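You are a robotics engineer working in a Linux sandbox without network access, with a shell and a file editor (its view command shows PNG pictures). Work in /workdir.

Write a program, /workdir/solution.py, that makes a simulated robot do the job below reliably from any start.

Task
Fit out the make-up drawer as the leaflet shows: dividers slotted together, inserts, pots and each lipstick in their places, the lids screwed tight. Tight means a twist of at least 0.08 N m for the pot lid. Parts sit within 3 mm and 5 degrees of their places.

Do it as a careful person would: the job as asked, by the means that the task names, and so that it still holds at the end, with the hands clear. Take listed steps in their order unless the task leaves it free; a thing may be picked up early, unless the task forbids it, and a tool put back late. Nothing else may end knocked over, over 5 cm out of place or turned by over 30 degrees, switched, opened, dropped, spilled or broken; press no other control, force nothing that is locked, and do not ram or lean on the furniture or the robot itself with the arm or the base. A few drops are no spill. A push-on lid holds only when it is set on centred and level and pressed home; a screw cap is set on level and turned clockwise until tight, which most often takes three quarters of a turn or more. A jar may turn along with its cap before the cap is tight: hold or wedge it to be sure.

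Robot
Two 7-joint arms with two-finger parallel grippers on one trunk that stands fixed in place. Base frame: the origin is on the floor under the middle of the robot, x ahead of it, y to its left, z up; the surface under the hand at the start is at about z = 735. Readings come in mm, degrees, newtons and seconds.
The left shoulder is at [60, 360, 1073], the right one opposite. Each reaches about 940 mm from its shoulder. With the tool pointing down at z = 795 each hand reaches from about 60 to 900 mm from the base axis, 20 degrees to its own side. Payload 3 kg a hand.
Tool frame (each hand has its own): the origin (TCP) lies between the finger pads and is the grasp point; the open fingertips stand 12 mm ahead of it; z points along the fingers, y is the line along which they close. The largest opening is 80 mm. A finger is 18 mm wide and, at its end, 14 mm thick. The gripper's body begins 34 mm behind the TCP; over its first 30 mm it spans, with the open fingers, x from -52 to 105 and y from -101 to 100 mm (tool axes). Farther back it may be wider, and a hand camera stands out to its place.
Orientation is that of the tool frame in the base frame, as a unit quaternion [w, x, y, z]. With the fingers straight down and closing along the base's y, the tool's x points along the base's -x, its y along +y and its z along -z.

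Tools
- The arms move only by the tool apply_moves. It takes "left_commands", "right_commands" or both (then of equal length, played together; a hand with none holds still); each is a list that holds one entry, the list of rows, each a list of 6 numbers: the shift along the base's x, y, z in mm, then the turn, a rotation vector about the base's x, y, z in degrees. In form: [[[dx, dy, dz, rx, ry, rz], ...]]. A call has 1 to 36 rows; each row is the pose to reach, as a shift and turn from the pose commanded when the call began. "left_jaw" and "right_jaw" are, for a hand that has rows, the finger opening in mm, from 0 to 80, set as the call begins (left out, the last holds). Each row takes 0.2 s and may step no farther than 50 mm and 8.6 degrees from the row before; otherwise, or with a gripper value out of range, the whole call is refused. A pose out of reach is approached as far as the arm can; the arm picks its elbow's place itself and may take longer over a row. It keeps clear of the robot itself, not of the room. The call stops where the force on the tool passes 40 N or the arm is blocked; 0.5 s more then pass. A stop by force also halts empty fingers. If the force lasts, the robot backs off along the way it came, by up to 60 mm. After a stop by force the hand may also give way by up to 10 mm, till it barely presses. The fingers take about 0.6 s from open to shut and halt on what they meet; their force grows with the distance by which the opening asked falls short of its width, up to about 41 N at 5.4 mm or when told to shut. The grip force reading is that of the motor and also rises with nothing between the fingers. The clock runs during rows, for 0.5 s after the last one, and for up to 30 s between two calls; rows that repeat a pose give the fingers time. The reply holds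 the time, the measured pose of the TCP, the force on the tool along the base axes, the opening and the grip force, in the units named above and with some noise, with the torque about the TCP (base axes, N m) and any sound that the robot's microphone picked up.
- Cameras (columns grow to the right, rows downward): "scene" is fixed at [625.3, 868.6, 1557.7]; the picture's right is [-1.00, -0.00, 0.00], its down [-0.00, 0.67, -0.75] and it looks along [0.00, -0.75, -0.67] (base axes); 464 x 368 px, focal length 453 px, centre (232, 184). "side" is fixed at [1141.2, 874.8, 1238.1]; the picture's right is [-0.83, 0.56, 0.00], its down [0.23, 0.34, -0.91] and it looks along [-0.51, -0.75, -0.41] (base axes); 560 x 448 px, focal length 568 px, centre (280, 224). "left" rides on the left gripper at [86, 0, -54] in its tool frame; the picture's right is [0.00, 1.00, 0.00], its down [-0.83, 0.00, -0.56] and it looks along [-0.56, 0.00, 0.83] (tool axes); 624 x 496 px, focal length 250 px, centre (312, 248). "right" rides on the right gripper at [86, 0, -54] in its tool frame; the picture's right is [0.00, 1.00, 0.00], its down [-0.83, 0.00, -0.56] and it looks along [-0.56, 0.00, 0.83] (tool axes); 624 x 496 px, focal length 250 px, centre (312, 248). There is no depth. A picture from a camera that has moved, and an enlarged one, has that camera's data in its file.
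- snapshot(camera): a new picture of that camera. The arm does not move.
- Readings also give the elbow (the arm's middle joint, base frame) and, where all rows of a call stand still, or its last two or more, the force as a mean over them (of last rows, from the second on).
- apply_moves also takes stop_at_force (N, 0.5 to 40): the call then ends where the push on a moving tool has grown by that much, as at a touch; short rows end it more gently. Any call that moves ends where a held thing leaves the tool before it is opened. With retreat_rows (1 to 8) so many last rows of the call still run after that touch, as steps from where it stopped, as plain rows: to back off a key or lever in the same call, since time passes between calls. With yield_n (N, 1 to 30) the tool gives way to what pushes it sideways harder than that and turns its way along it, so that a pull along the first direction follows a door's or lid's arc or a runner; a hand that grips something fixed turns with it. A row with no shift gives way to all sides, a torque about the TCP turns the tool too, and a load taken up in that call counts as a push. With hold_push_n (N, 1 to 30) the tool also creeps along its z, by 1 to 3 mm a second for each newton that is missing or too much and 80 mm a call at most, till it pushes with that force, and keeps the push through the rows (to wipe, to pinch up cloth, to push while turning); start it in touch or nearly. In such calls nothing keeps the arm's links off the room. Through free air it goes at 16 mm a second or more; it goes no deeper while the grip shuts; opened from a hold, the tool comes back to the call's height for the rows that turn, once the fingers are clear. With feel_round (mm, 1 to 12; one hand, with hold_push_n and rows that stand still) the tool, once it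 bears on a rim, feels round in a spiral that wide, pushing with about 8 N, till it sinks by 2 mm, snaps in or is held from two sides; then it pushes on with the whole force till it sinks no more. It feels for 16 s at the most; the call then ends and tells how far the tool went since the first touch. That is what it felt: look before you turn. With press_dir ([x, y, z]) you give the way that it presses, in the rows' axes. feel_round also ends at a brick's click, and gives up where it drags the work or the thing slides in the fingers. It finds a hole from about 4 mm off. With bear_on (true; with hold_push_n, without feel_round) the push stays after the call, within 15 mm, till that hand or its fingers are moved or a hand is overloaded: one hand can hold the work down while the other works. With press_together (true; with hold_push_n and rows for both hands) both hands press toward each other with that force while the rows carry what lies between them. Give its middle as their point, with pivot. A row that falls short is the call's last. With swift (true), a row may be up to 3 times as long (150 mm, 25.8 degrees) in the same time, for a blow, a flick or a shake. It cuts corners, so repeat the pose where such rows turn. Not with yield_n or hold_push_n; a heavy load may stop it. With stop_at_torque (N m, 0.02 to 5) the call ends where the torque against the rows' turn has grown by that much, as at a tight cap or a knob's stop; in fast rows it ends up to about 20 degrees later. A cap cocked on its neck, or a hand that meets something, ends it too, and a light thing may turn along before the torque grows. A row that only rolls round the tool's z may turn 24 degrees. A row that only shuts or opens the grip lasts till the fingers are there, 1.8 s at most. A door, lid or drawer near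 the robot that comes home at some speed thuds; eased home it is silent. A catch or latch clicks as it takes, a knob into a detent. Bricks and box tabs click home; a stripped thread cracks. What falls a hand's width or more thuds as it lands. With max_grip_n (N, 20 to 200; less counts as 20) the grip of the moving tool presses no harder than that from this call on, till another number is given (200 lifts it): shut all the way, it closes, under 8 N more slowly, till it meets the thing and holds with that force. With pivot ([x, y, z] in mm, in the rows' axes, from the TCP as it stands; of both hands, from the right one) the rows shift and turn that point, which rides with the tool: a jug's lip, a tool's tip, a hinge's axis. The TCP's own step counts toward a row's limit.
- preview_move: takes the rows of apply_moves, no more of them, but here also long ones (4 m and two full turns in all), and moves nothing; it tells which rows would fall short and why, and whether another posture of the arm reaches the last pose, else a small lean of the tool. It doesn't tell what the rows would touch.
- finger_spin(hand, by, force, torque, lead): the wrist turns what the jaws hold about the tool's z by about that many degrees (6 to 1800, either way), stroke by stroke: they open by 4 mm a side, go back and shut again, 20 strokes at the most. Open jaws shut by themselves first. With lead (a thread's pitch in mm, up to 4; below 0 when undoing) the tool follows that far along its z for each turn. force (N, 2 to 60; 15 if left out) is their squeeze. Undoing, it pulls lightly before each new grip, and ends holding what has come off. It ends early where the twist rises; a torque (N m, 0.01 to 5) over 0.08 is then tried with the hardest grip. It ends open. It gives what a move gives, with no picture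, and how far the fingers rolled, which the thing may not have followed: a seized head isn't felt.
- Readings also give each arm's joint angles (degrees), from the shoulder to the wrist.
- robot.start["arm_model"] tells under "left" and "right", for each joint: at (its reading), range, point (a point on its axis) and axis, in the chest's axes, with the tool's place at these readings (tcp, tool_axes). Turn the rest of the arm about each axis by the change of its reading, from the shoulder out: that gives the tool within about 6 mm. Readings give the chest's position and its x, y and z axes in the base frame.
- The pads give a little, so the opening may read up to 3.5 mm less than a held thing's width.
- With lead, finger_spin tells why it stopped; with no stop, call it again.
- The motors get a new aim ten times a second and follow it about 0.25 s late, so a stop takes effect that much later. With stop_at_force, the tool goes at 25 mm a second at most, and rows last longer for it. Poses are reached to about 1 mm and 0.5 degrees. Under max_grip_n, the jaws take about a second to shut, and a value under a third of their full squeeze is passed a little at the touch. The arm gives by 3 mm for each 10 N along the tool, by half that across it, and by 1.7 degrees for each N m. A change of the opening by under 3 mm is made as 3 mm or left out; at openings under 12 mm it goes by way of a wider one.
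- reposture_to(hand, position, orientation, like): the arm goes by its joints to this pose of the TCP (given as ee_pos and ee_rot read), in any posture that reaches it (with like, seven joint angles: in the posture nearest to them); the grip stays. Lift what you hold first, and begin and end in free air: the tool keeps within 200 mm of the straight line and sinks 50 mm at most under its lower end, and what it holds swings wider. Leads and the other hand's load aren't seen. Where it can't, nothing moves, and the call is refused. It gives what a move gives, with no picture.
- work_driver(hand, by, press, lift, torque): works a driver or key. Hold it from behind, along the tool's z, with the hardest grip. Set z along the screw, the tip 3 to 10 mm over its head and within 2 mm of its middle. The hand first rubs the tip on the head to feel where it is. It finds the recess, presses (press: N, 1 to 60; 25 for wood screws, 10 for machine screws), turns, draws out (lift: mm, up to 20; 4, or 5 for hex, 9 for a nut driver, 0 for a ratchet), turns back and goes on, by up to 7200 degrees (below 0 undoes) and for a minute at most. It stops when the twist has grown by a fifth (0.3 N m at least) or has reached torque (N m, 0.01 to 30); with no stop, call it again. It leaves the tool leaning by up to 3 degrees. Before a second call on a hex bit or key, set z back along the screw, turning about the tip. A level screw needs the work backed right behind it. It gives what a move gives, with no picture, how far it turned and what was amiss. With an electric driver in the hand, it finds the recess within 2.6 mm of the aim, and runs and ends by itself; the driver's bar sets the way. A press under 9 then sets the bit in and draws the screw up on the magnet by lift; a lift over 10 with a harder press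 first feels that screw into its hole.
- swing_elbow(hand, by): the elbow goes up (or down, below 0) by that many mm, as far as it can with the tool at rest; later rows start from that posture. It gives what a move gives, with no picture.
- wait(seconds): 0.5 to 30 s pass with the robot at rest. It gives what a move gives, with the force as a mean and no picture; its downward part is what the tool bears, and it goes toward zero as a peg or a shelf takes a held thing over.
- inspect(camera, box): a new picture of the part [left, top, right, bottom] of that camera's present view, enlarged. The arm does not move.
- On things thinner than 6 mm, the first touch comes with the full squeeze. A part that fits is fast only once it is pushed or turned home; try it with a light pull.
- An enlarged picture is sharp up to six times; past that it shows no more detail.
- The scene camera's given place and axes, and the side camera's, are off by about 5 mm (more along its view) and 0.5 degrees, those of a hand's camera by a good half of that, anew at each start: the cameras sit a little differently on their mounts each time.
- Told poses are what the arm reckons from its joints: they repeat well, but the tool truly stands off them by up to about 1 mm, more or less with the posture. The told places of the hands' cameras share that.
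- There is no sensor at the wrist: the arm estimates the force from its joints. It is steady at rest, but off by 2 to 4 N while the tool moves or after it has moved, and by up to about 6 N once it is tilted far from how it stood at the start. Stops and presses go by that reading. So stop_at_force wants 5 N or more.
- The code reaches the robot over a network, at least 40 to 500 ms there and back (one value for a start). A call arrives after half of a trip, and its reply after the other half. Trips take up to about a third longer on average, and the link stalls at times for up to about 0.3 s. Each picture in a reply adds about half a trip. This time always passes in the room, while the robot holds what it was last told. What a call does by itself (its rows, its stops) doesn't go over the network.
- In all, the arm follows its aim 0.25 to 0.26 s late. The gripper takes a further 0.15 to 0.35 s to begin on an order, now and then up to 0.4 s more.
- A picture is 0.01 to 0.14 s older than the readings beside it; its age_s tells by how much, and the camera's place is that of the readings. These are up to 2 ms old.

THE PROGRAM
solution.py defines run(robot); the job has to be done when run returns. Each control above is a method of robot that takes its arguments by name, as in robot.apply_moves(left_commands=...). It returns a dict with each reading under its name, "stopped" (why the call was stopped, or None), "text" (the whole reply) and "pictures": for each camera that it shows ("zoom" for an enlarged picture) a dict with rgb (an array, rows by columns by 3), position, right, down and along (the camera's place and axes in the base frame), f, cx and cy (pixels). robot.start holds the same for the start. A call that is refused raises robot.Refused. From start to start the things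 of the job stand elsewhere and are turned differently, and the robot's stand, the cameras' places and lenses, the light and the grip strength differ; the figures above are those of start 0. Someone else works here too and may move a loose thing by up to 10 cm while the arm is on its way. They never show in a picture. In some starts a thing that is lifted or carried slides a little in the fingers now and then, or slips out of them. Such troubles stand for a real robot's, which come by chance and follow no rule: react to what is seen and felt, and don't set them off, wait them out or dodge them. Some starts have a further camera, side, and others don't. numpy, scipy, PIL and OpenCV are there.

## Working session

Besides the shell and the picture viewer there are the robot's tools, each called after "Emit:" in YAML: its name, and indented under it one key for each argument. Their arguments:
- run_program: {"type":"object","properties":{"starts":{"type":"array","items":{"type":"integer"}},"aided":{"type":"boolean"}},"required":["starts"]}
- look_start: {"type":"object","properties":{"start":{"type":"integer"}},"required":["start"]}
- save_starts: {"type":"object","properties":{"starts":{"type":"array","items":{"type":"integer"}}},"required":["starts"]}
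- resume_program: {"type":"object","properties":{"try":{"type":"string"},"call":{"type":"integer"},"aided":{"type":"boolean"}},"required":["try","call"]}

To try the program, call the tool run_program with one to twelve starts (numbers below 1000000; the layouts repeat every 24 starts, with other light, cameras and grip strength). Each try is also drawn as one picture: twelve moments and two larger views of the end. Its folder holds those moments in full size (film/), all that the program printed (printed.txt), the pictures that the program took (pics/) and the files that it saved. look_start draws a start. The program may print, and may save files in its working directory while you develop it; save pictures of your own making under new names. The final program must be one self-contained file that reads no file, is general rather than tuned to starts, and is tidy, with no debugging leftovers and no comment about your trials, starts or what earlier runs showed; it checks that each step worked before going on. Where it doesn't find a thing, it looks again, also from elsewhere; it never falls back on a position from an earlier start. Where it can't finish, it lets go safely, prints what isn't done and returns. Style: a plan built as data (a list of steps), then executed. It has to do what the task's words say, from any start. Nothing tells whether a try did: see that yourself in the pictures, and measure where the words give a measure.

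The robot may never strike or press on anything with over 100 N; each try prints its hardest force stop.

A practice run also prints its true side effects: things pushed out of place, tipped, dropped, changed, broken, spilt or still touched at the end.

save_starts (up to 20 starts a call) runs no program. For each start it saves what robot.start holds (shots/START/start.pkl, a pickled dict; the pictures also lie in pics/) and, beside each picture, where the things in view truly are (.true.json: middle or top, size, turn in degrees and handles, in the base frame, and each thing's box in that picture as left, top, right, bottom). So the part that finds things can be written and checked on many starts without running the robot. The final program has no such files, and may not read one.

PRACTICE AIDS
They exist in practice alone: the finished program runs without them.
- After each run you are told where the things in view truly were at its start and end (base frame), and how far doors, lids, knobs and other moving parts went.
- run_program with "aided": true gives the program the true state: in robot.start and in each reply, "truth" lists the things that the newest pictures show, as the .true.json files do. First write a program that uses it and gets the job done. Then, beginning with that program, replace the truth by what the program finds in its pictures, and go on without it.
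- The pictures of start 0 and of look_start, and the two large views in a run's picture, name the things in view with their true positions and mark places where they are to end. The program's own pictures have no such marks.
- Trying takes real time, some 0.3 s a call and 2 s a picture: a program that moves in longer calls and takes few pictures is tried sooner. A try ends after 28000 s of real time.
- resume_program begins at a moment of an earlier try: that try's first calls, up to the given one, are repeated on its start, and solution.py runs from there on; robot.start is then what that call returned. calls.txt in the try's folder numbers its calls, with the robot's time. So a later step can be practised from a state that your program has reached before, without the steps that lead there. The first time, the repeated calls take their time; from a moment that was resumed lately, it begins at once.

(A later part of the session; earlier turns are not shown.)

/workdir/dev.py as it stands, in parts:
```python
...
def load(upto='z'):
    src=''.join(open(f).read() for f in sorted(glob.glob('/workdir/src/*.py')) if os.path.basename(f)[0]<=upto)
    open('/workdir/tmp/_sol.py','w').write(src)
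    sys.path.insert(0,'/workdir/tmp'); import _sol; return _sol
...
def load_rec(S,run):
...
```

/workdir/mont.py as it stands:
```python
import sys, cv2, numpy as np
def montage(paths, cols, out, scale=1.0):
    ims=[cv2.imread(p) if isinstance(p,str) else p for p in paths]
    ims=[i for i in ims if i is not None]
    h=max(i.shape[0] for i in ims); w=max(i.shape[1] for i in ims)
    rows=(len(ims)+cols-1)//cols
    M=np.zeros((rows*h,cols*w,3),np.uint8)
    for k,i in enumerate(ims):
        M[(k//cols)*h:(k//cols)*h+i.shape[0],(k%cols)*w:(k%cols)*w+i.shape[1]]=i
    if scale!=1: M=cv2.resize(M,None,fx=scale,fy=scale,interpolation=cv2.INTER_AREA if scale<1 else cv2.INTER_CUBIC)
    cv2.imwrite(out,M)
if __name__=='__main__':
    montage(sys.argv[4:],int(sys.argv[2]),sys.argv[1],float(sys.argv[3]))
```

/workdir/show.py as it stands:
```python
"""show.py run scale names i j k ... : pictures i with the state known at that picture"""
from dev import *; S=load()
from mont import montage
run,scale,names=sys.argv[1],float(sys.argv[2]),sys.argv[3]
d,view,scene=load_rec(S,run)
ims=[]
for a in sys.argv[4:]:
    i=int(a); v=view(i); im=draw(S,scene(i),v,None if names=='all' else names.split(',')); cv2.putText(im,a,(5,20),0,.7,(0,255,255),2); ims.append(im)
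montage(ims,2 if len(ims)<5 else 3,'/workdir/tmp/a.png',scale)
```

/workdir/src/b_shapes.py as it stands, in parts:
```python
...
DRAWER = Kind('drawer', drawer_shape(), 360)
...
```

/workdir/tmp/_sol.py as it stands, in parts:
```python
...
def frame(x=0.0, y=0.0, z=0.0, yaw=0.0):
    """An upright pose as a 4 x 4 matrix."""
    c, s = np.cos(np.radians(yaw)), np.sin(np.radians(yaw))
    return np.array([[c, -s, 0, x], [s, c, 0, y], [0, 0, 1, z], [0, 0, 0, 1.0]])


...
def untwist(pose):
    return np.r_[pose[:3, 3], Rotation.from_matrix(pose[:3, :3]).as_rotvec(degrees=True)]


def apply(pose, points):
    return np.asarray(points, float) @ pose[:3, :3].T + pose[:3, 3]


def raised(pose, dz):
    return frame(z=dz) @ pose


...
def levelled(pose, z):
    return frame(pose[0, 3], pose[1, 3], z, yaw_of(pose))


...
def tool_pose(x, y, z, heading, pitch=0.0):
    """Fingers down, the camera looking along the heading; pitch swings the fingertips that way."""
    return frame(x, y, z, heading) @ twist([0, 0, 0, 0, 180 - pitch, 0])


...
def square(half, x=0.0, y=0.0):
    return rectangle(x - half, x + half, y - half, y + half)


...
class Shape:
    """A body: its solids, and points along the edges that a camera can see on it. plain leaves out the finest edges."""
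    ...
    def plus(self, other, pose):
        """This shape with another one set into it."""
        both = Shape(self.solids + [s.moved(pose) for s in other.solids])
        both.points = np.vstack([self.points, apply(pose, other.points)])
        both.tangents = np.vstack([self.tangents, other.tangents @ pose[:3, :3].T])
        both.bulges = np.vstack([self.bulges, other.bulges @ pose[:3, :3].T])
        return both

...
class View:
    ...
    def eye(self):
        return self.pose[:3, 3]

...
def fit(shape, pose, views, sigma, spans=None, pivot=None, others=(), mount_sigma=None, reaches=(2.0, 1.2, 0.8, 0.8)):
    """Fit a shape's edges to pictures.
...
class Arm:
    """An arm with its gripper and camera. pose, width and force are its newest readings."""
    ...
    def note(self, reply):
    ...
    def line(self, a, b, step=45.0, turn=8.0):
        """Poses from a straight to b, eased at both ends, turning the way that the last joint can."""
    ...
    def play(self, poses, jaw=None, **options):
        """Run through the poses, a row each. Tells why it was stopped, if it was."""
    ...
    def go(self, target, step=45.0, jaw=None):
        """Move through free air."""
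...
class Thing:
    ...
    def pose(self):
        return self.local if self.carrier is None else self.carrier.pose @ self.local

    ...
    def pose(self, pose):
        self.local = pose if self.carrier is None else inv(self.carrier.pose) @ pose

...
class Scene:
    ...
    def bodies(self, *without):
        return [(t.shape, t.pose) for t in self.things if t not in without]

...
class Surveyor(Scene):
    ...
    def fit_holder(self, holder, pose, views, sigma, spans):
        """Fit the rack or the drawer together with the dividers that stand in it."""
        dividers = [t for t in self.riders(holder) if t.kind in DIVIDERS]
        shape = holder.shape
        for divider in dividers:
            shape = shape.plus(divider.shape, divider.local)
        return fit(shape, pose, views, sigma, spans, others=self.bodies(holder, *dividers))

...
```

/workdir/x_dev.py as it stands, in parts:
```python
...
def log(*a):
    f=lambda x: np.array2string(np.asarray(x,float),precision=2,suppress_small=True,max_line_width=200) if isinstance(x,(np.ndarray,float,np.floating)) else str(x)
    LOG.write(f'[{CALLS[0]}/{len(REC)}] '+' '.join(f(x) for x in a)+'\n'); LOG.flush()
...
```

View /workdir/tmp/a.png

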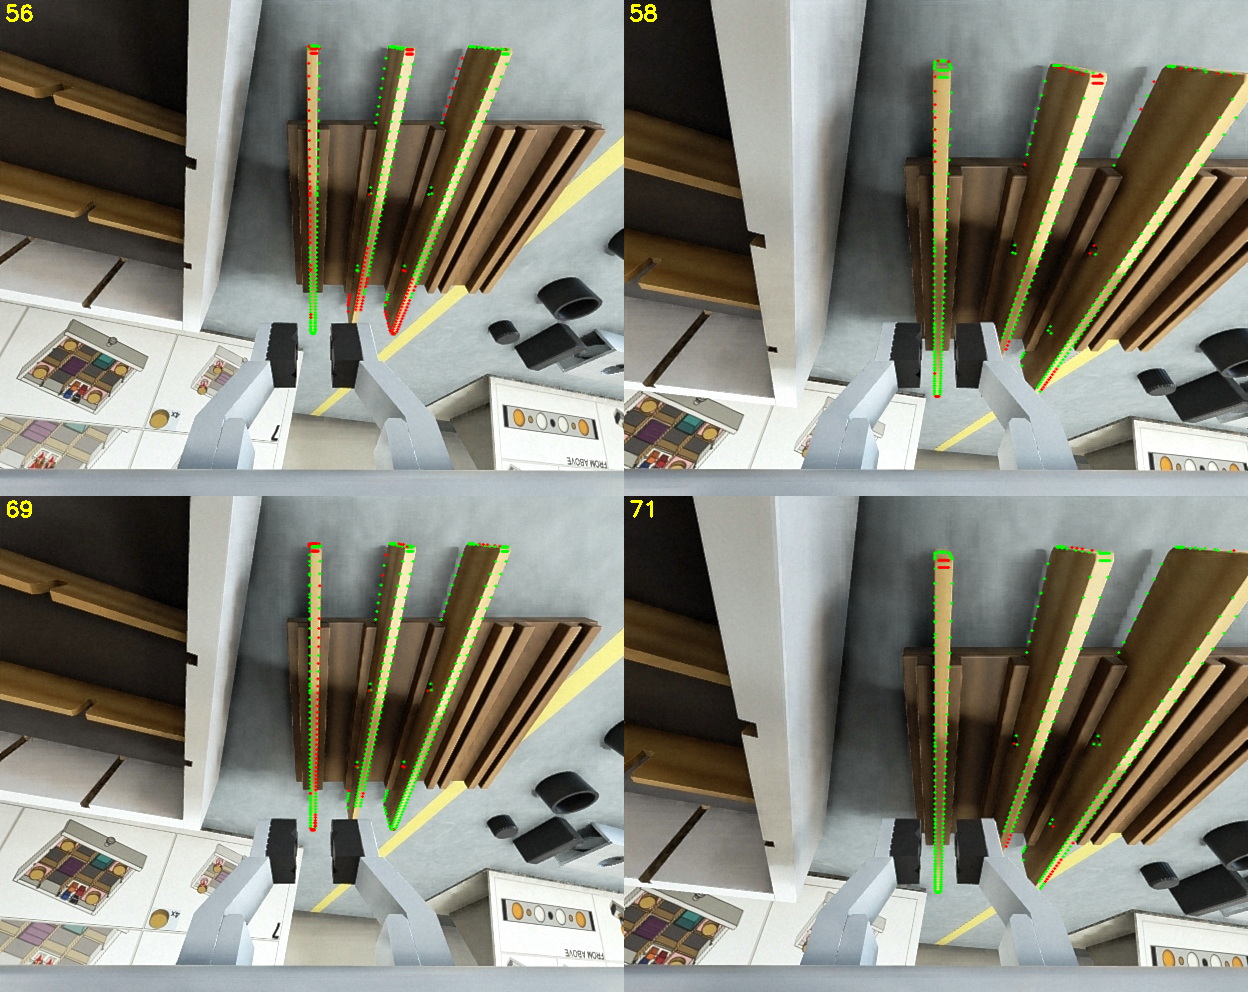

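```bash
cd /workdir && awk -F'[][/]' '$2>=153 && $2<=200' runs/051_start24/log.txt | sed 's/  */ /g' | cut -c1-190; python3 show.py 051_start24 1.0 "short divider,drawer" 55 56 57 58
```

```text
[153/48] host drawer [ 0.28 -0.46 0.69 -0.12 -0.09 0.04] 0.89 1924
[153/48] check long divider [ 0.5 -0.19 0.14 0. 0.09 0.01] 0.95 304
[153/48] == mark s3
[153/48] #### STEP 3 left short divider fit_in cpu 35 MB 332 192
[154/48] way short divider left cost 3.36 at [-12.92 0. 25.11] pitch 14 stretch [666, 579] 13. 13 15.
[156/49] host rack [0.08 1.63 0.09 0.28 0.13 0.06] 0.92 739
[156/49] relook short divider [-0.22 0.06 0. -0. 0. -0.01] 1. 116
[157/50] watch []
[159/51] host rack [-0.33 0.05 0.23 0.31 0.05 -0.05] 0.89 657
[159/51] relook short divider [-0.16 -0.01 0. -0. 0. 0. ] 1. 129
[160/51] grip short divider [-0.13 0.52 0.11 0.14 0.12 -0.12]
[166/53] load [0.29 0.15 0.09 0.02 0.06 0.12] 0.97 0.65 188 3.5
[166/53] host drawer [ 0.46 0.38 0.52 -0.1 0.03 0.18] 0.89 1699
[169/53] rim True -1.12 [ 0.9 -0.4 1.5]
[172/55] load [-0.2 0.03 -0.09 -0. -0.11 -0.02] 0.97 0.68 191 3.5
[172/55] host drawer [ 0.33 -0. 0.5 -0.06 0.02 0.03] 0.9 1524
[172/55] miss [0.33 9. 3.92] [-0.32 8.5 3.72 -0.03 -0.12 -0.3 ]
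[175/57] load [-0.34 0.01 -0.1 -0.01 -0.1 -0.04] 0.99 0.68 189 3.5
[175/57] host drawer [-0.2 -0.26 0.45 -0.1 -0.03 -0. ] 0.86 1452
[175/57] miss [0.36 0.58 0.23] [ 0.36 -0.26 0. 0. -0.13 0.19]
[176/57] down 11.19 [ 0.45 -0.15 26.19 -0.01 0.15 0.31] [ 1. -1.4 1. ]
[176/57] RETRY
[186/57] rim False -9.57 [ 2.3 -1.4 0.5]
[186/57] TROUBLE left short divider the short divider did not meet the rim
[192/59] load SLID [-0.36 0.41 0.07 -0.03 0.03 0.27] 0.44 0.34 [ 0.09 -0.48 2.95 -0.05 6.17 -0.37] 0.81 0.51 154 3.6
[192/59] host rack [ 0.05 -0.07 0.21 0.32 0.14 0.07] 0.93 947
[196/61] load SLID [ 0.03 0.27 -0.03 -0.01 0.05 0.16] 0.8 0.5 [ 0.2 0.3 -3.7 0.01 4.25 0.14] 0.93 0.61 158 3.6
[196/61] host rack [ 0.66 0.54 -0.06 0.24 0.03 0.17] 0.89 425
[196/61] miss [ 1.76 1.06 11.75] [-1.48 -0.61 -4.5 -0.02 4.26 0.27]
[199/63] load [-0.06 -0.02 -0.04 -0.03 -0.1 0.02] 0.9 0.59 153 3.6
[199/63] host rack [-0.06 0.18 -0.03 0.2 0.04 0.07] 0.86 451
[199/63] miss [0.93 0.61 0.23] [-0.92 -0.11 -0.17 -0.08 0.03 -0.29]
```

View /workdir/tmp/a.png

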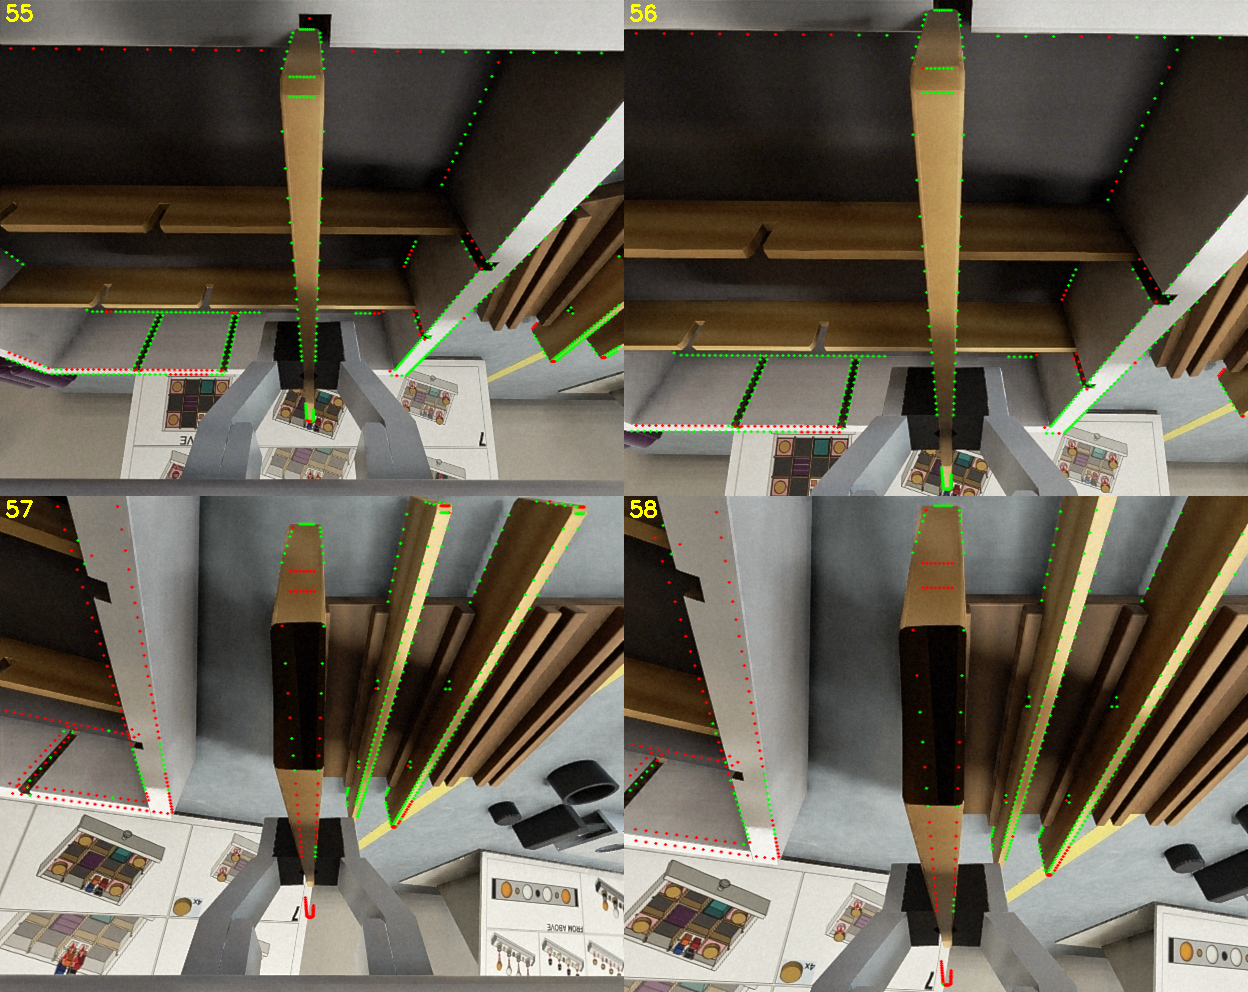

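```bash
cd /workdir && cat > t45.py <<'EOF'
"""near groove: lateral error of the global drawer fit against a fit of that groove alone"""
from dev import *; S=load(); import re
inv=np.linalg.inv
grooves=[S.frame(x,94*s,0,90*s) for x in (-64,0,64) for s in (-1,1)]+[S.frame(126*s,y,0,90-90*s) for y in (-32,32) for s in (-1,1)]
def mouth(g,step): return [S.apply(g,[(x,y,S.RIM),(x+0.1,y,S.RIM)]) for x in np.arange(0.6,3.7,step) for y in (-2.35,2.35)]
base=S.DRAWER.shape
def fine(step): return base.plus(S.Shape(base.solids[:1],[e for g in grooves for e in mouth(g,step)]),np.eye(4))
models={'old':base,'0.5':fine(.5),'0.2':fine(.2),'0.1':fine(.1)}
E={k:[] for k in models}; F={k:[] for k in models}
for run in sys.argv[1:]:
    d,view,scene=load_rec(S,run); S.log=lambda *a:None
    L=open(f'runs/{run}/log.txt').read().splitlines(); ref=None
    for l in L:
        if '#### STEP 6' in l: break
        m=re.match(r'\[(\d+)/(\d+)\] (rim True|miss|down|####|TROUBLE)',l)
        if not m: continue
        n=int(m[2])
        if m[3]!='miss': ref='new' if m[3]=='rim True' else None; continue
        if ref is None: continue
        V=[view(n-2),view(n-1)]; sc=scene(n-1); arm=sc.arms[V[0].side=='right']; t=sc.load(arm); t.pose=V[-1].tool@t.gripped
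        D=S.levelled(sc.drawer.pose,735); fits={}
        for k,sh in models.items():
            sc.drawer.shape=sh; fits[k]=sc.fit_holder(sc.drawer,D,V,[3,3,1,.2,.2,1],[4,4,0,0,0,0]).pose
        sc.drawer.shape=base
        if isinstance(ref,str):
            ends=S.apply(t.pose,[(t.shape.size[0]/2*s,0,0) for s in (-1,1)]); ends=sorted(ends,key=lambda e:np.linalg.norm(e-V[0].eye))
            g,gf=[min(grooves,key=lambda g:np.linalg.norm(S.apply(D@g,[2,0,S.RIM])-e)) for e in ends]
            sh=S.Shape(base.solids,mouth(g,.2)); f=S.fit(sh,fits['old'],V,[0,2,0,0,0,0],None,fits['old']@g,sc.bodies(sc.drawer),reaches=(1.5,1,.8))
            if f.count<20 or f.score<.8: print('no ref',run,n,f.count,f.score); ref=None; continue
            ref=f.pose@g; print(run,n,t.kind.name,end=': ')
        else: print(' '*20,end='')
        e={k:(inv(ref)@p@g@S.frame(2,0,S.RIM))[1,3] for k,p in fits.items()}
        for k in e: E[k].append(e[k]); F[k].append((inv(fits['old']@gf@S.frame(2,0,S.RIM))@fits[k]@gf@S.frame(2,0,S.RIM))[1,3])
        print(np.round(list(e.values()),2))
for k in E: print(k,'rms %.2f max %.2f  far shift rms %.2f'%(np.sqrt(np.mean(np.square(E[k]))),np.abs(E[k]).max(),np.sqrt(np.mean(np.square(F[k])))))
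EOF
python3 t45.py 051_start21 051_start22 051_start24 051_start31 051_start33 2>&1 | grep -v "^      " | cut -c1-150
```

```text
051_start21 33 long divider: [-0.09 -0.02 -0.   -0.  ]
051_start21 46 long divider: [-0.29 -0.2  -0.14 -0.1 ]
051_start21 76 short divider: [1.04 0.99 0.41 0.17]
051_start21 128 short divider: [0.33 0.24 0.18 0.13]
051_start21 171 short divider: [-0.46 -0.38 -0.3  -0.2 ]
051_start22 33 long divider: [-0.06  0.02  0.02  0.02]
051_start22 44 long divider: [-0.7  -0.49 -0.16 -0.07]
051_start22 55 short divider: [0.02 0.01 0.01 0.  ]
051_start22 66 short divider: [-0.43 -0.22 -0.13 -0.08]
051_start22 77 short divider: [-0.52 -0.42 -0.25 -0.09]
051_start24 33 long divider: [0.01 0.05 0.04 0.03]
051_start24 44 long divider: [-0.65 -0.55 -0.44 -0.28]
051_start24 55 short divider: [0.66 0.6  0.33 0.26]
051_start24 76 short divider: [0.54 0.46 0.22 0.15]
051_start24 87 short divider: [-0.02 -0.01 -0.   -0.  ]
051_start24 100 short divider: [-0.03 -0.05 -0.06 -0.06]
051_start31 29 long divider: [ 0.04 -0.02 -0.04 -0.04]
051_start31 41 long divider: [-0.23 -0.22 -0.18 -0.14]
051_start31 60 long divider: [-0.71 -0.57 -0.33 -0.18]
051_start31 71 short divider: [-0.01 -0.    0.01  0.03]
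051_start31 84 short divider: [-0.27 -0.26 -0.21 -0.17]
051_start31 101 short divider: [0.2  0.11 0.06 0.02]
051_start33 29 long divider: [-0.16 -0.07 -0.04 -0.03]
051_start33 40 long divider: [0.21 0.19 0.17 0.16]
051_start33 55 short divider: [-0.26 -0.17 -0.11 -0.08]
051_start33 66 short divider: [-0.46 -0.39 -0.33 -0.26]
051_start33 77 short divider: [-0.08 -0.09 -0.1  -0.11]
old rms 0.39 max 1.05  far shift rms 0.00
0.5 rms 0.36 max 1.02  far shift rms 0.05
0.2 rms 0.31 max 0.97  far shift rms 0.09
0.1 rms 0.26 max 0.83  far shift rms 0.13
```

```bash
cd /workdir && cat mk.py; cat > tmp/x_turn.py <<'EOF'
def run(robot):
    arm=Arm(robot,'left'); base=tool_pose(600,150,950,20,7); arm.go(base)
    rs=np.random.default_rng(0)
    for size in (0.15,0.3,0.45,0.6,0.8,1.0,1.5,3.0):
        out=[]
        for k in range(6):
            s=rs.choice([-1,1]); p=arm.pose
            tool=frame(*p[:3,3])@frame(*rs.normal(0,.4,2),0,s*size)@frame(*-p[:3,3])@p
            arm.play(arm.line(arm.pose, raised(tool, 5), 3, 2)[-28:] + [raised(tool, dz) for dz in (4, 2.5, 1, 0)], stop_at_force=7)
            out.append(np.r_[arm.pose[:3,3]-tool[:3,3],untwist(arm.pose@inv(tool))[3:]*[1,1,s]])
        out=np.array(out); print(size,'yaw',out[:,5].round(2),'rms',np.sqrt((out**2).mean(0)).round(2))
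def log(*a): pass
EOF
python3 mk.py tmp/x_turn.py
```

```text
#!/usr/bin/env python3
"""build solution.py: src (+ optional dev tail)"""
import sys,glob
src=''.join(open(f).read() for f in sorted(glob.glob('/workdir/src/*.py')))
for t in sys.argv[1:]: src+='\n\n'+open(t).read()
open('/workdir/solution.py','w').write(src); compile(src,'solution.py','exec'); print(len(src.splitlines()),'lines')
2220 lines
```

Emit:
run_program:
  starts: [21]

```text
start 21: the program ran to its end; ended at 108 s after 50 calls; force stops 0; side effects: none; picture: runs/052_start21/film.png
truly, at the start (base frame, mm): make-up drawer middle [670.0, 59.0, 769.0], turned -135.0 degrees; long divider middle [937.0, 313.0, 759.0], turned -48.0 degrees; long divider middle [911.0, 290.0, 759.0], turned -48.0 degrees; short divider middle [885.0, 266.0, 759.0], turned -48.0 degrees; short divider middle [859.0, 243.0, 759.0], turned -48.0 degrees; short divider middle [833.0, 219.0, 759.0], turned -48.0 degrees; lipstick stand middle [587.0, -184.0, 755.0], turned 38.0 degrees; ring pad middle [529.0, -117.0, 755.0], turned -134.0 degrees; pin caddy middle [476.0, -53.0, 754.0], turned -135.0 degrees; red lipstick middle [397.0, 78.0, 760.0], turned 5.0 degrees; orange lipstick middle [413.0, -71.0, 760.0], turned 162.0 degrees; black lipstick middle [428.0, 54.0, 760.0], turned -65.0 degrees; blue lipstick middle [399.0, 19.0, 760.0], turned 141.0 degrees; square pot middle [338.0, -35.0, 753.0], turned -135.0 degrees; square pot middle [390.0, -140.0, 753.0], turned -147.0 degrees; square pot middle [537.0, -267.0, 753.0], turned 27.0 degrees
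truly, at the end (base frame, mm): make-up drawer middle [670.0, 59.0, 769.0], turned -135.0 degrees; long divider middle [937.0, 313.0, 759.0], turned -48.0 degrees; long divider middle [911.0, 290.0, 759.0], turned -48.0 degrees; short divider middle [885.0, 266.0, 759.0], turned -48.0 degrees; short divider middle [859.0, 243.0, 759.0], turned -48.0 degrees; short divider middle [833.0, 219.0, 759.0], turned -48.0 degrees; lipstick stand middle [587.0, -184.0, 755.0], turned 38.0 degrees; ring pad middle [529.0, -117.0, 755.0], turned -134.0 degrees; pin caddy middle [476.0, -53.0, 754.0], turned -135.0 degrees; red lipstick middle [397.0, 78.0, 760.0], turned 5.0 degrees; orange lipstick middle [413.0, -71.0, 760.0], turned 162.0 degrees; black lipstick middle [428.0, 54.0, 760.0], turned -65.0 degrees; blue lipstick middle [399.0, 19.0, 760.0], turned 141.0 degrees; square pot middle [338.0, -35.0, 753.0], turned -135.0 degrees; square pot middle [390.0, -140.0, 753.0], turned -147.0 degrees; square pot middle [537.0, -267.0, 753.0], turned 27.0 degrees
0.15 yaw [-0.15 -0.15  0.55 -0.15 -0.15 -0.15] rms [0.27 0.39 0.37 0.02 0.01 0.26]
0.3 yaw [ 0.06  0.17 -0.3   0.17  0.18  0.18] rms [0.32 0.39 0.41 0.05 0.07 0.19]
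0.45 yaw [0.03 0.02 0.02 0.14 0.13 0.01] rms [0.28 0.5  0.48 0.11 0.08 0.08]
0.6 yaw [-0.15 -0.15 -0.14 -0.14 -0.13 -0.13] rms [0.39 0.4  0.19 0.04 0.09 0.14]
0.8 yaw [-0.33 -0.33 -0.33  0.26  0.14 -0.23] rms [0.44 0.31 0.22 0.06 0.06 0.28]
1.0 yaw [ 0.04 -0.08 -0.53 -0.52 -0.06  0.06] rms [0.46 0.59 0.41 0.06 0.04 0.31]
1.5 yaw [ 0.14 -0.22 -0.19 -0.22  0.16 -0.19] rms [0.22 0.27 0.25 0.07 0.04 0.19]
3.0 yaw [-0.39 -0.28  0.24 -0.09 -0.09 -0.02] rms [0.25 0.24 0.23 0.07 0.09 0.22]
```

```bash
cd /workdir && cat > tmp/x_turn.py <<'EOF'
def run(robot):
    arm=Arm(robot,'left'); base=tool_pose(600,150,950,20,7); arm.go(base)
    rs=np.random.default_rng(0)
    def turned(p,a,dz=0): return frame(*p[:3,3])@frame(0,0,dz,a)@frame(*-p[:3,3])@p
    plans={'2,0':lambda t:([turned(t,2,4),turned(t,0,0)],{}),
           '4,0':lambda t:([turned(t,4,4),turned(t,0,0)],{}),
           '2,2,0,0':lambda t:([turned(t,2,4),turned(t,2,4),turned(t,0,2),turned(t,0,0)],{}),
           '3,1.5,0':lambda t:([turned(t,3,5),turned(t,1.5,3),turned(t,0,0)],{}),
           '2,0 force':lambda t:([turned(t,2,4),turned(t,0,0)],dict(stop_at_force=7)),
           '2,2,0,0 force':lambda t:([turned(t,2,4),turned(t,2,4),turned(t,0,2),turned(t,0,0)],dict(stop_at_force=7)),
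           '1,0 force':lambda t:([turned(t,1,3),turned(t,0,0)],dict(stop_at_force=7))}
    for name,plan in plans.items():
        out=[]
        for k in range(8):
            p=arm.pose
            tool=frame(*p[:3,3])@frame(*rs.normal(0,.4,2),0,rs.uniform(-.4,.4))@frame(*-p[:3,3])@p
            rows,o=plan(tool); arm.play(rows,**o)
            out.append(np.r_[arm.pose[:3,3]-tool[:3,3],untwist(arm.pose@inv(tool))[3:]])
        out=np.array(out); print(name,'yaw',out[:,5].round(2),'rms',np.sqrt((out**2).mean(0)).round(2))
def log(*a): pass
EOF
python3 mk.py tmp/x_turn.py
```

```text
2228 lines
```

Emit:
run_program:
  starts: [21]

```text
start 21: the program ran to its end; ended at 66 s after 58 calls; force stops 0; side effects: none; picture: runs/053_start21/film.png
truly, at the start (base frame, mm): make-up drawer middle [670.0, 59.0, 769.0], turned -135.0 degrees; long divider middle [937.0, 313.0, 759.0], turned -48.0 degrees; long divider middle [911.0, 290.0, 759.0], turned -48.0 degrees; short divider middle [885.0, 266.0, 759.0], turned -48.0 degrees; short divider middle [859.0, 243.0, 759.0], turned -48.0 degrees; short divider middle [833.0, 219.0, 759.0], turned -48.0 degrees; lipstick stand middle [587.0, -184.0, 755.0], turned 38.0 degrees; ring pad middle [529.0, -117.0, 755.0], turned -134.0 degrees; pin caddy middle [476.0, -53.0, 754.0], turned -135.0 degrees; red lipstick middle [397.0, 78.0, 760.0], turned 5.0 degrees; orange lipstick middle [413.0, -71.0, 760.0], turned 162.0 degrees; black lipstick middle [428.0, 54.0, 760.0], turned -65.0 degrees; blue lipstick middle [399.0, 19.0, 760.0], turned 141.0 degrees; square pot middle [338.0, -35.0, 753.0], turned -135.0 degrees; square pot middle [390.0, -140.0, 753.0], turned -147.0 degrees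; square pot middle [537.0, -267.0, 753.0], turned 27.0 degrees
truly, at the end (base frame, mm): make-up drawer middle [670.0, 59.0, 769.0], turned -135.0 degrees; long divider middle [937.0, 313.0, 759.0], turned -48.0 degrees; long divider middle [911.0, 290.0, 759.0], turned -48.0 degrees; short divider middle [885.0, 266.0, 759.0], turned -48.0 degrees; short divider middle [859.0, 243.0, 759.0], turned -48.0 degrees; short divider middle [833.0, 219.0, 759.0], turned -48.0 degrees; lipstick stand middle [587.0, -184.0, 755.0], turned 38.0 degrees; ring pad middle [529.0, -117.0, 755.0], turned -134.0 degrees; pin caddy middle [476.0, -53.0, 754.0], turned -135.0 degrees; red lipstick middle [397.0, 78.0, 760.0], turned 5.0 degrees; orange lipstick middle [413.0, -71.0, 760.0], turned 162.0 degrees; black lipstick middle [428.0, 54.0, 760.0], turned -65.0 degrees; blue lipstick middle [399.0, 19.0, 760.0], turned 141.0 degrees; square pot middle [338.0, -35.0, 753.0], turned -135.0 degrees; square pot middle [390.0, -140.0, 753.0], turned -147.0 degrees; square pot middle [537.0, -267.0, 753.0], turned 27.0 degrees
2,0 yaw [ 0.01  0.25 -0.37  0.4   0.04 -0.26  0.26 -0.25] rms [0.29 0.42 0.21 0.02 0.07 0.26]
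4,0 yaw [ 0.3  -0.12 -0.16  0.02 -0.22  0.14 -0.16  0.26] rms [0.31 0.39 0.26 0.07 0.09 0.19]
2,2,0,0 yaw [-0.    0.04  0.01  0.03  0.1  -0.14  0.11 -0.23] rms [0.36 0.25 0.42 0.18 0.24 0.11]
3,1.5,0 yaw [ 0.1  -0.04  0.02 -0.    0.08  0.05 -0.31  0.21] rms [0.33 0.39 0.38 0.12 0.12 0.14]
2,0 force yaw [-0.19  0.21 -0.15  0.35  0.02 -0.08 -0.23  0.12] rms [0.37 0.54 0.43 0.05 0.07 0.2 ]
2,2,0,0 force yaw [ 0.1  -0.04 -0.15 -0.29  0.53 -0.21 -0.04 -0.07] rms [0.31 0.24 0.3  0.04 0.01 0.24]
1,0 force yaw [ 0.13 -0.04  0.22 -0.16 -0.29  0.4  -0.09 -0.18] rms [0.31 0.25 0.39 0.05 0.01 0.22]
```

```bash
cd /workdir; cat > tmp/x_turn.py <<'EOF'
def run(robot):
    arm=Arm(robot,'left'); base=tool_pose(600,150,950,20,7); arm.go(base)
    rs=np.random.default_rng(0)
    np.set_printoptions(precision=2,suppress=True,linewidth=200)
    def call(rows,**o):
        before=arm.pose.copy()
        arm.note(robot.apply_moves(left_commands=[[list(map(float,r)) for r in rows]],**o))
        return np.r_[arm.pose[:3,3]-before[:3,3],untwist(arm.pose@inv(before))[3:]]
    down=lambda n,x=0,y=0,a=0,s=1.5:[[x,y,-s*(k+1),0,0,a] for k in range(n)]
    for name,rows,o in [('x .4',[[.4,0,0,0,0,0]]*3,{}),('still',[[0]*6]*3,{}),('x .4',[[.4,0,0,0,0,0]]*3,{}),('x .4',[[.4,0,0,0,0,0]]*3,{}),('x .4',[[.4,0,0,0,0,0]]*3,{}),
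        ('down',down(8),{}),('down',down(8),{}),('down f',down(8),dict(stop_at_force=7)),('down f',down(8),dict(stop_at_force=7)),
        ('down y.4',down(8,0,.4),{}),('down',down(8),{}),('down y.4 f',down(8,0,.4),dict(stop_at_force=7)),('down f',down(8),dict(stop_at_force=7)),
        ('up',down(8,s=-10),{}),
        ('down2 y.4 f',down(2,0,.4),dict(stop_at_force=7)),('down2 y-.4 f',down(2,0,-.4),dict(stop_at_force=7)),('down2 x.7 f',down(2,.7,0),dict(stop_at_force=7)),('down2 x-.7 f',down(2,-.7,0),dict(stop_at_force=7)),
        ('down a.2',down(8,a=.2),{}),('down',down(8),{}),('down a.2',down(8,a=.2),{}),('down',down(8),{}),('down a.2',down(8,a=.2),{}),('down',down(8),{}),
        ('up',down(8,s=-10),{}),('a.15',[[0,0,0,0,0,.15]]*3,{}),('a.15',[[0,0,0,0,0,.15]]*3,{}),('a.15',[[0,0,0,0,0,.15]]*3,{}),('a.15',[[0,0,0,0,0,.15]]*3,{}),('down',down(8),{})]:
        print(name.ljust(14),call(rows,**o))
def log(*a): pass
EOF
python3 mk.py tmp/x_turn.py
```

```text
2226 lines
```

Emit:
run_program:
  starts: [21]

```text
start 21: the program ran to its end; ended at 54 s after 32 calls; force stops 0; side effects: none; picture: runs/054_start21/film.png
truly, at the start (base frame, mm): make-up drawer middle [670.0, 59.0, 769.0], turned -135.0 degrees; long divider middle [937.0, 313.0, 759.0], turned -48.0 degrees; long divider middle [911.0, 290.0, 759.0], turned -48.0 degrees; short divider middle [885.0, 266.0, 759.0], turned -48.0 degrees; short divider middle [859.0, 243.0, 759.0], turned -48.0 degrees; short divider middle [833.0, 219.0, 759.0], turned -48.0 degrees; lipstick stand middle [587.0, -184.0, 755.0], turned 38.0 degrees; ring pad middle [529.0, -117.0, 755.0], turned -134.0 degrees; pin caddy middle [476.0, -53.0, 754.0], turned -135.0 degrees; red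 lipstick middle [397.0, 78.0, 760.0], turned 5.0 degrees; orange lipstick middle [413.0, -71.0, 760.0], turned 162.0 degrees; black lipstick middle [428.0, 54.0, 760.0], turned -65.0 degrees; blue lipstick middle [399.0, 19.0, 760.0], turned 141.0 degrees; square pot middle [338.0, -35.0, 753.0], turned -135.0 degrees; square pot middle [390.0, -140.0, 753.0], turned -147.0 degrees; square pot middle [537.0, -267.0, 753.0], turned 27.0 degrees
truly, at the end (base frame, mm): make-up drawer middle [670.0, 59.0, 769.0], turned -135.0 degrees; long divider middle [937.0, 313.0, 759.0], turned -48.0 degrees; long divider middle [911.0, 290.0, 759.0], turned -48.0 degrees; short divider middle [885.0, 266.0, 759.0], turned -48.0 degrees; short divider middle [859.0, 243.0, 759.0], turned -48.0 degrees; short divider middle [833.0, 219.0, 759.0], turned -48.0 degrees; lipstick stand middle [587.0, -184.0, 755.0], turned 38.0 degrees; ring pad middle [529.0, -117.0, 755.0], turned -134.0 degrees; pin caddy middle [476.0, -53.0, 754.0], turned -135.0 degrees; red lipstick middle [397.0, 78.0, 760.0], turned 5.0 degrees; orange lipstick middle [413.0, -71.0, 760.0], turned 162.0 degrees; black lipstick middle [428.0, 54.0, 760.0], turned -65.0 degrees; blue lipstick middle [399.0, 19.0, 760.0], turned 141.0 degrees; square pot middle [338.0, -35.0, 753.0], turned -135.0 degrees; square pot middle [390.0, -140.0, 753.0], turned -147.0 degrees; square pot middle [537.0, -267.0, 753.0], turned 27.0 degrees
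x .4           [ 0.    0.2   0.2  -0.11 -0.02 -0.01]
still          [ 0.  0.  0. -0.  0.  0.]
x .4           [ 0.  0.  0. -0.  0.  0.]
x .4           [ 1.5  0.5  0.  -0.   0.   0. ]
x .4           [ 0.  -0.1  0.  -0.   0.   0. ]
down           [ -0.3   0.4 -12.9  -0.    0.    0. ]
down           [ -0.1  -0.7 -11.3  -0.    0.    0. ]
down f         [  0.5   0.3 -11.9  -0.    0.    0. ]
down f         [  0.3  -0.3 -11.8  -0.    0.    0. ]
down y.4       [ -0.2   0.  -12.7  -0.    0.    0. ]
down           [ -0.3   0.3 -11.3  -0.    0.    0. ]
down y.4 f     [ -0.2   0.8 -12.4  -0.    0.    0. ]
down f         [  0.5  -0.3 -11.9  -0.    0.    0. ]
up             [-0.1  0.2 80.1 -0.   0.   0. ]
down2 y.4 f    [-0.4  0.2 -3.4 -0.   0.   0. ]
down2 y-.4 f   [-0.1 -0.4 -3.  -0.   0.   0. ]
down2 x.7 f    [ 1.2  0.7 -2.9 -0.   0.   0. ]
down2 x-.7 f   [-0.7 -1.2 -3.5 -0.   0.   0. ]
down a.2       [ -0.7   0.4 -11.8  -0.    0.    0. ]
down           [  0.7  -0.2 -12.1  -0.    0.    0. ]
down a.2       [ -0.1    0.3  -11.5    0.36  -0.17   0.36]
down           [  0.    0.6 -12.2   0.   -0.   -0. ]
down a.2       [  0.   -0.1 -11.5   0.   -0.   -0. ]
down           [ -0.2  -0.3 -12.6   0.   -0.   -0. ]
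up             [ 0.    0.2  80.1  -0.01 -0.01  0.13]
a.15           [-0.1  -0.1   0.4  -0.03 -0.01  0.45]
a.15           [ 0.  0.  0. -0. -0. -0.]
a.15           [ 0.  0.  0. -0. -0. -0.]
a.15           [ 0.  0.  0. -0. -0. -0.]
down           [  0.    -0.1  -12.2   -0.03  -0.01   0.47]
```

```bash
cd /workdir && grep -h "stopped:" runs/04[5-7]*/log.txt runs/051*/log.txt | sed 's/^[^ ]* *//' | sed 's/[0-9.]\+/N/g' | sort | uniq -c | sort -rn | head; grep -rh "as was asked" runs/*/printed.txt | head -3 | cut -c1-600; ls runs/054_start21; head -c 1500 runs/054_start21/calls.txt
```

```text
      4 stopped: stopped in row N (left hand): the force on the tool passed its limit at N N (the readings are from after the stop); the commanded pose is now the measured one
      3 stopped: stopped in row N (left hand): the held thing left the tool; the commanded pose is now the measured one
[0, 0, -40, 0, 0, 0] [529.4, 457.0, 753.3] [-0.8, 0.5, 2.6] 0.0 29.5 stopped in row 15 (left hand): the force on the tool changed by as much as was asked; the commanded pose now lies on the row's line, as far along as the tool got 41.6
[np.float64(4.34120444167326), np.float64(24.6201938253052), np.float64(0.0), 0, 0, 0] [549.8, 574.9, 779.4] [0.0, -0.6, 1.3] 0.0 29.7 stopped in row 12 (left hand): the force on the tool changed by as much as was asked; the commanded pose now lies on the row's line, as far along as the tool got 46.9
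[0, 0, -36, 0, 0, 0] [553.1, 585.5, 799.3] [0.1, 0.2, 2.3] 0.0 29.5 stopped in row 18 (left hand): the force on the tool changed by as much as was asked; the commanded pose now lies on the row's line, as far along as the tool got 55.6
calls.txt
film
film.png
pics
printed.txt
solution.py
1 0.1 s snapshot
2 2.1 s apply_moves
3 3.3 s apply_moves
4 4.5 s apply_moves
5 5.7 s apply_moves
6 6.9 s apply_moves
7 8.1 s apply_moves
8 10.3 s apply_moves
9 12.5 s apply_moves
10 14.7 s apply_moves
11 16.9 s apply_moves
12 19.1 s apply_moves
13 21.2 s apply_moves
14 23.4 s apply_moves
15 25.6 s apply_moves
16 27.8 s apply_moves
17 28.8 s apply_moves
18 29.8 s apply_moves
19 30.8 s apply_moves
20 31.8 s apply_moves
21 34.0 s apply_moves
22 36.2 s apply_moves
23 38.3 s apply_moves
24 40.5 s apply_moves
25 42.7 s apply_moves
26 44.9 s apply_moves
27 47.1 s apply_moves
28 48.3 s apply_moves
29 49.5 s apply_moves
30 50.7 s apply_moves
31 51.9 s apply_moves
32 54.1 s apply_moves
```

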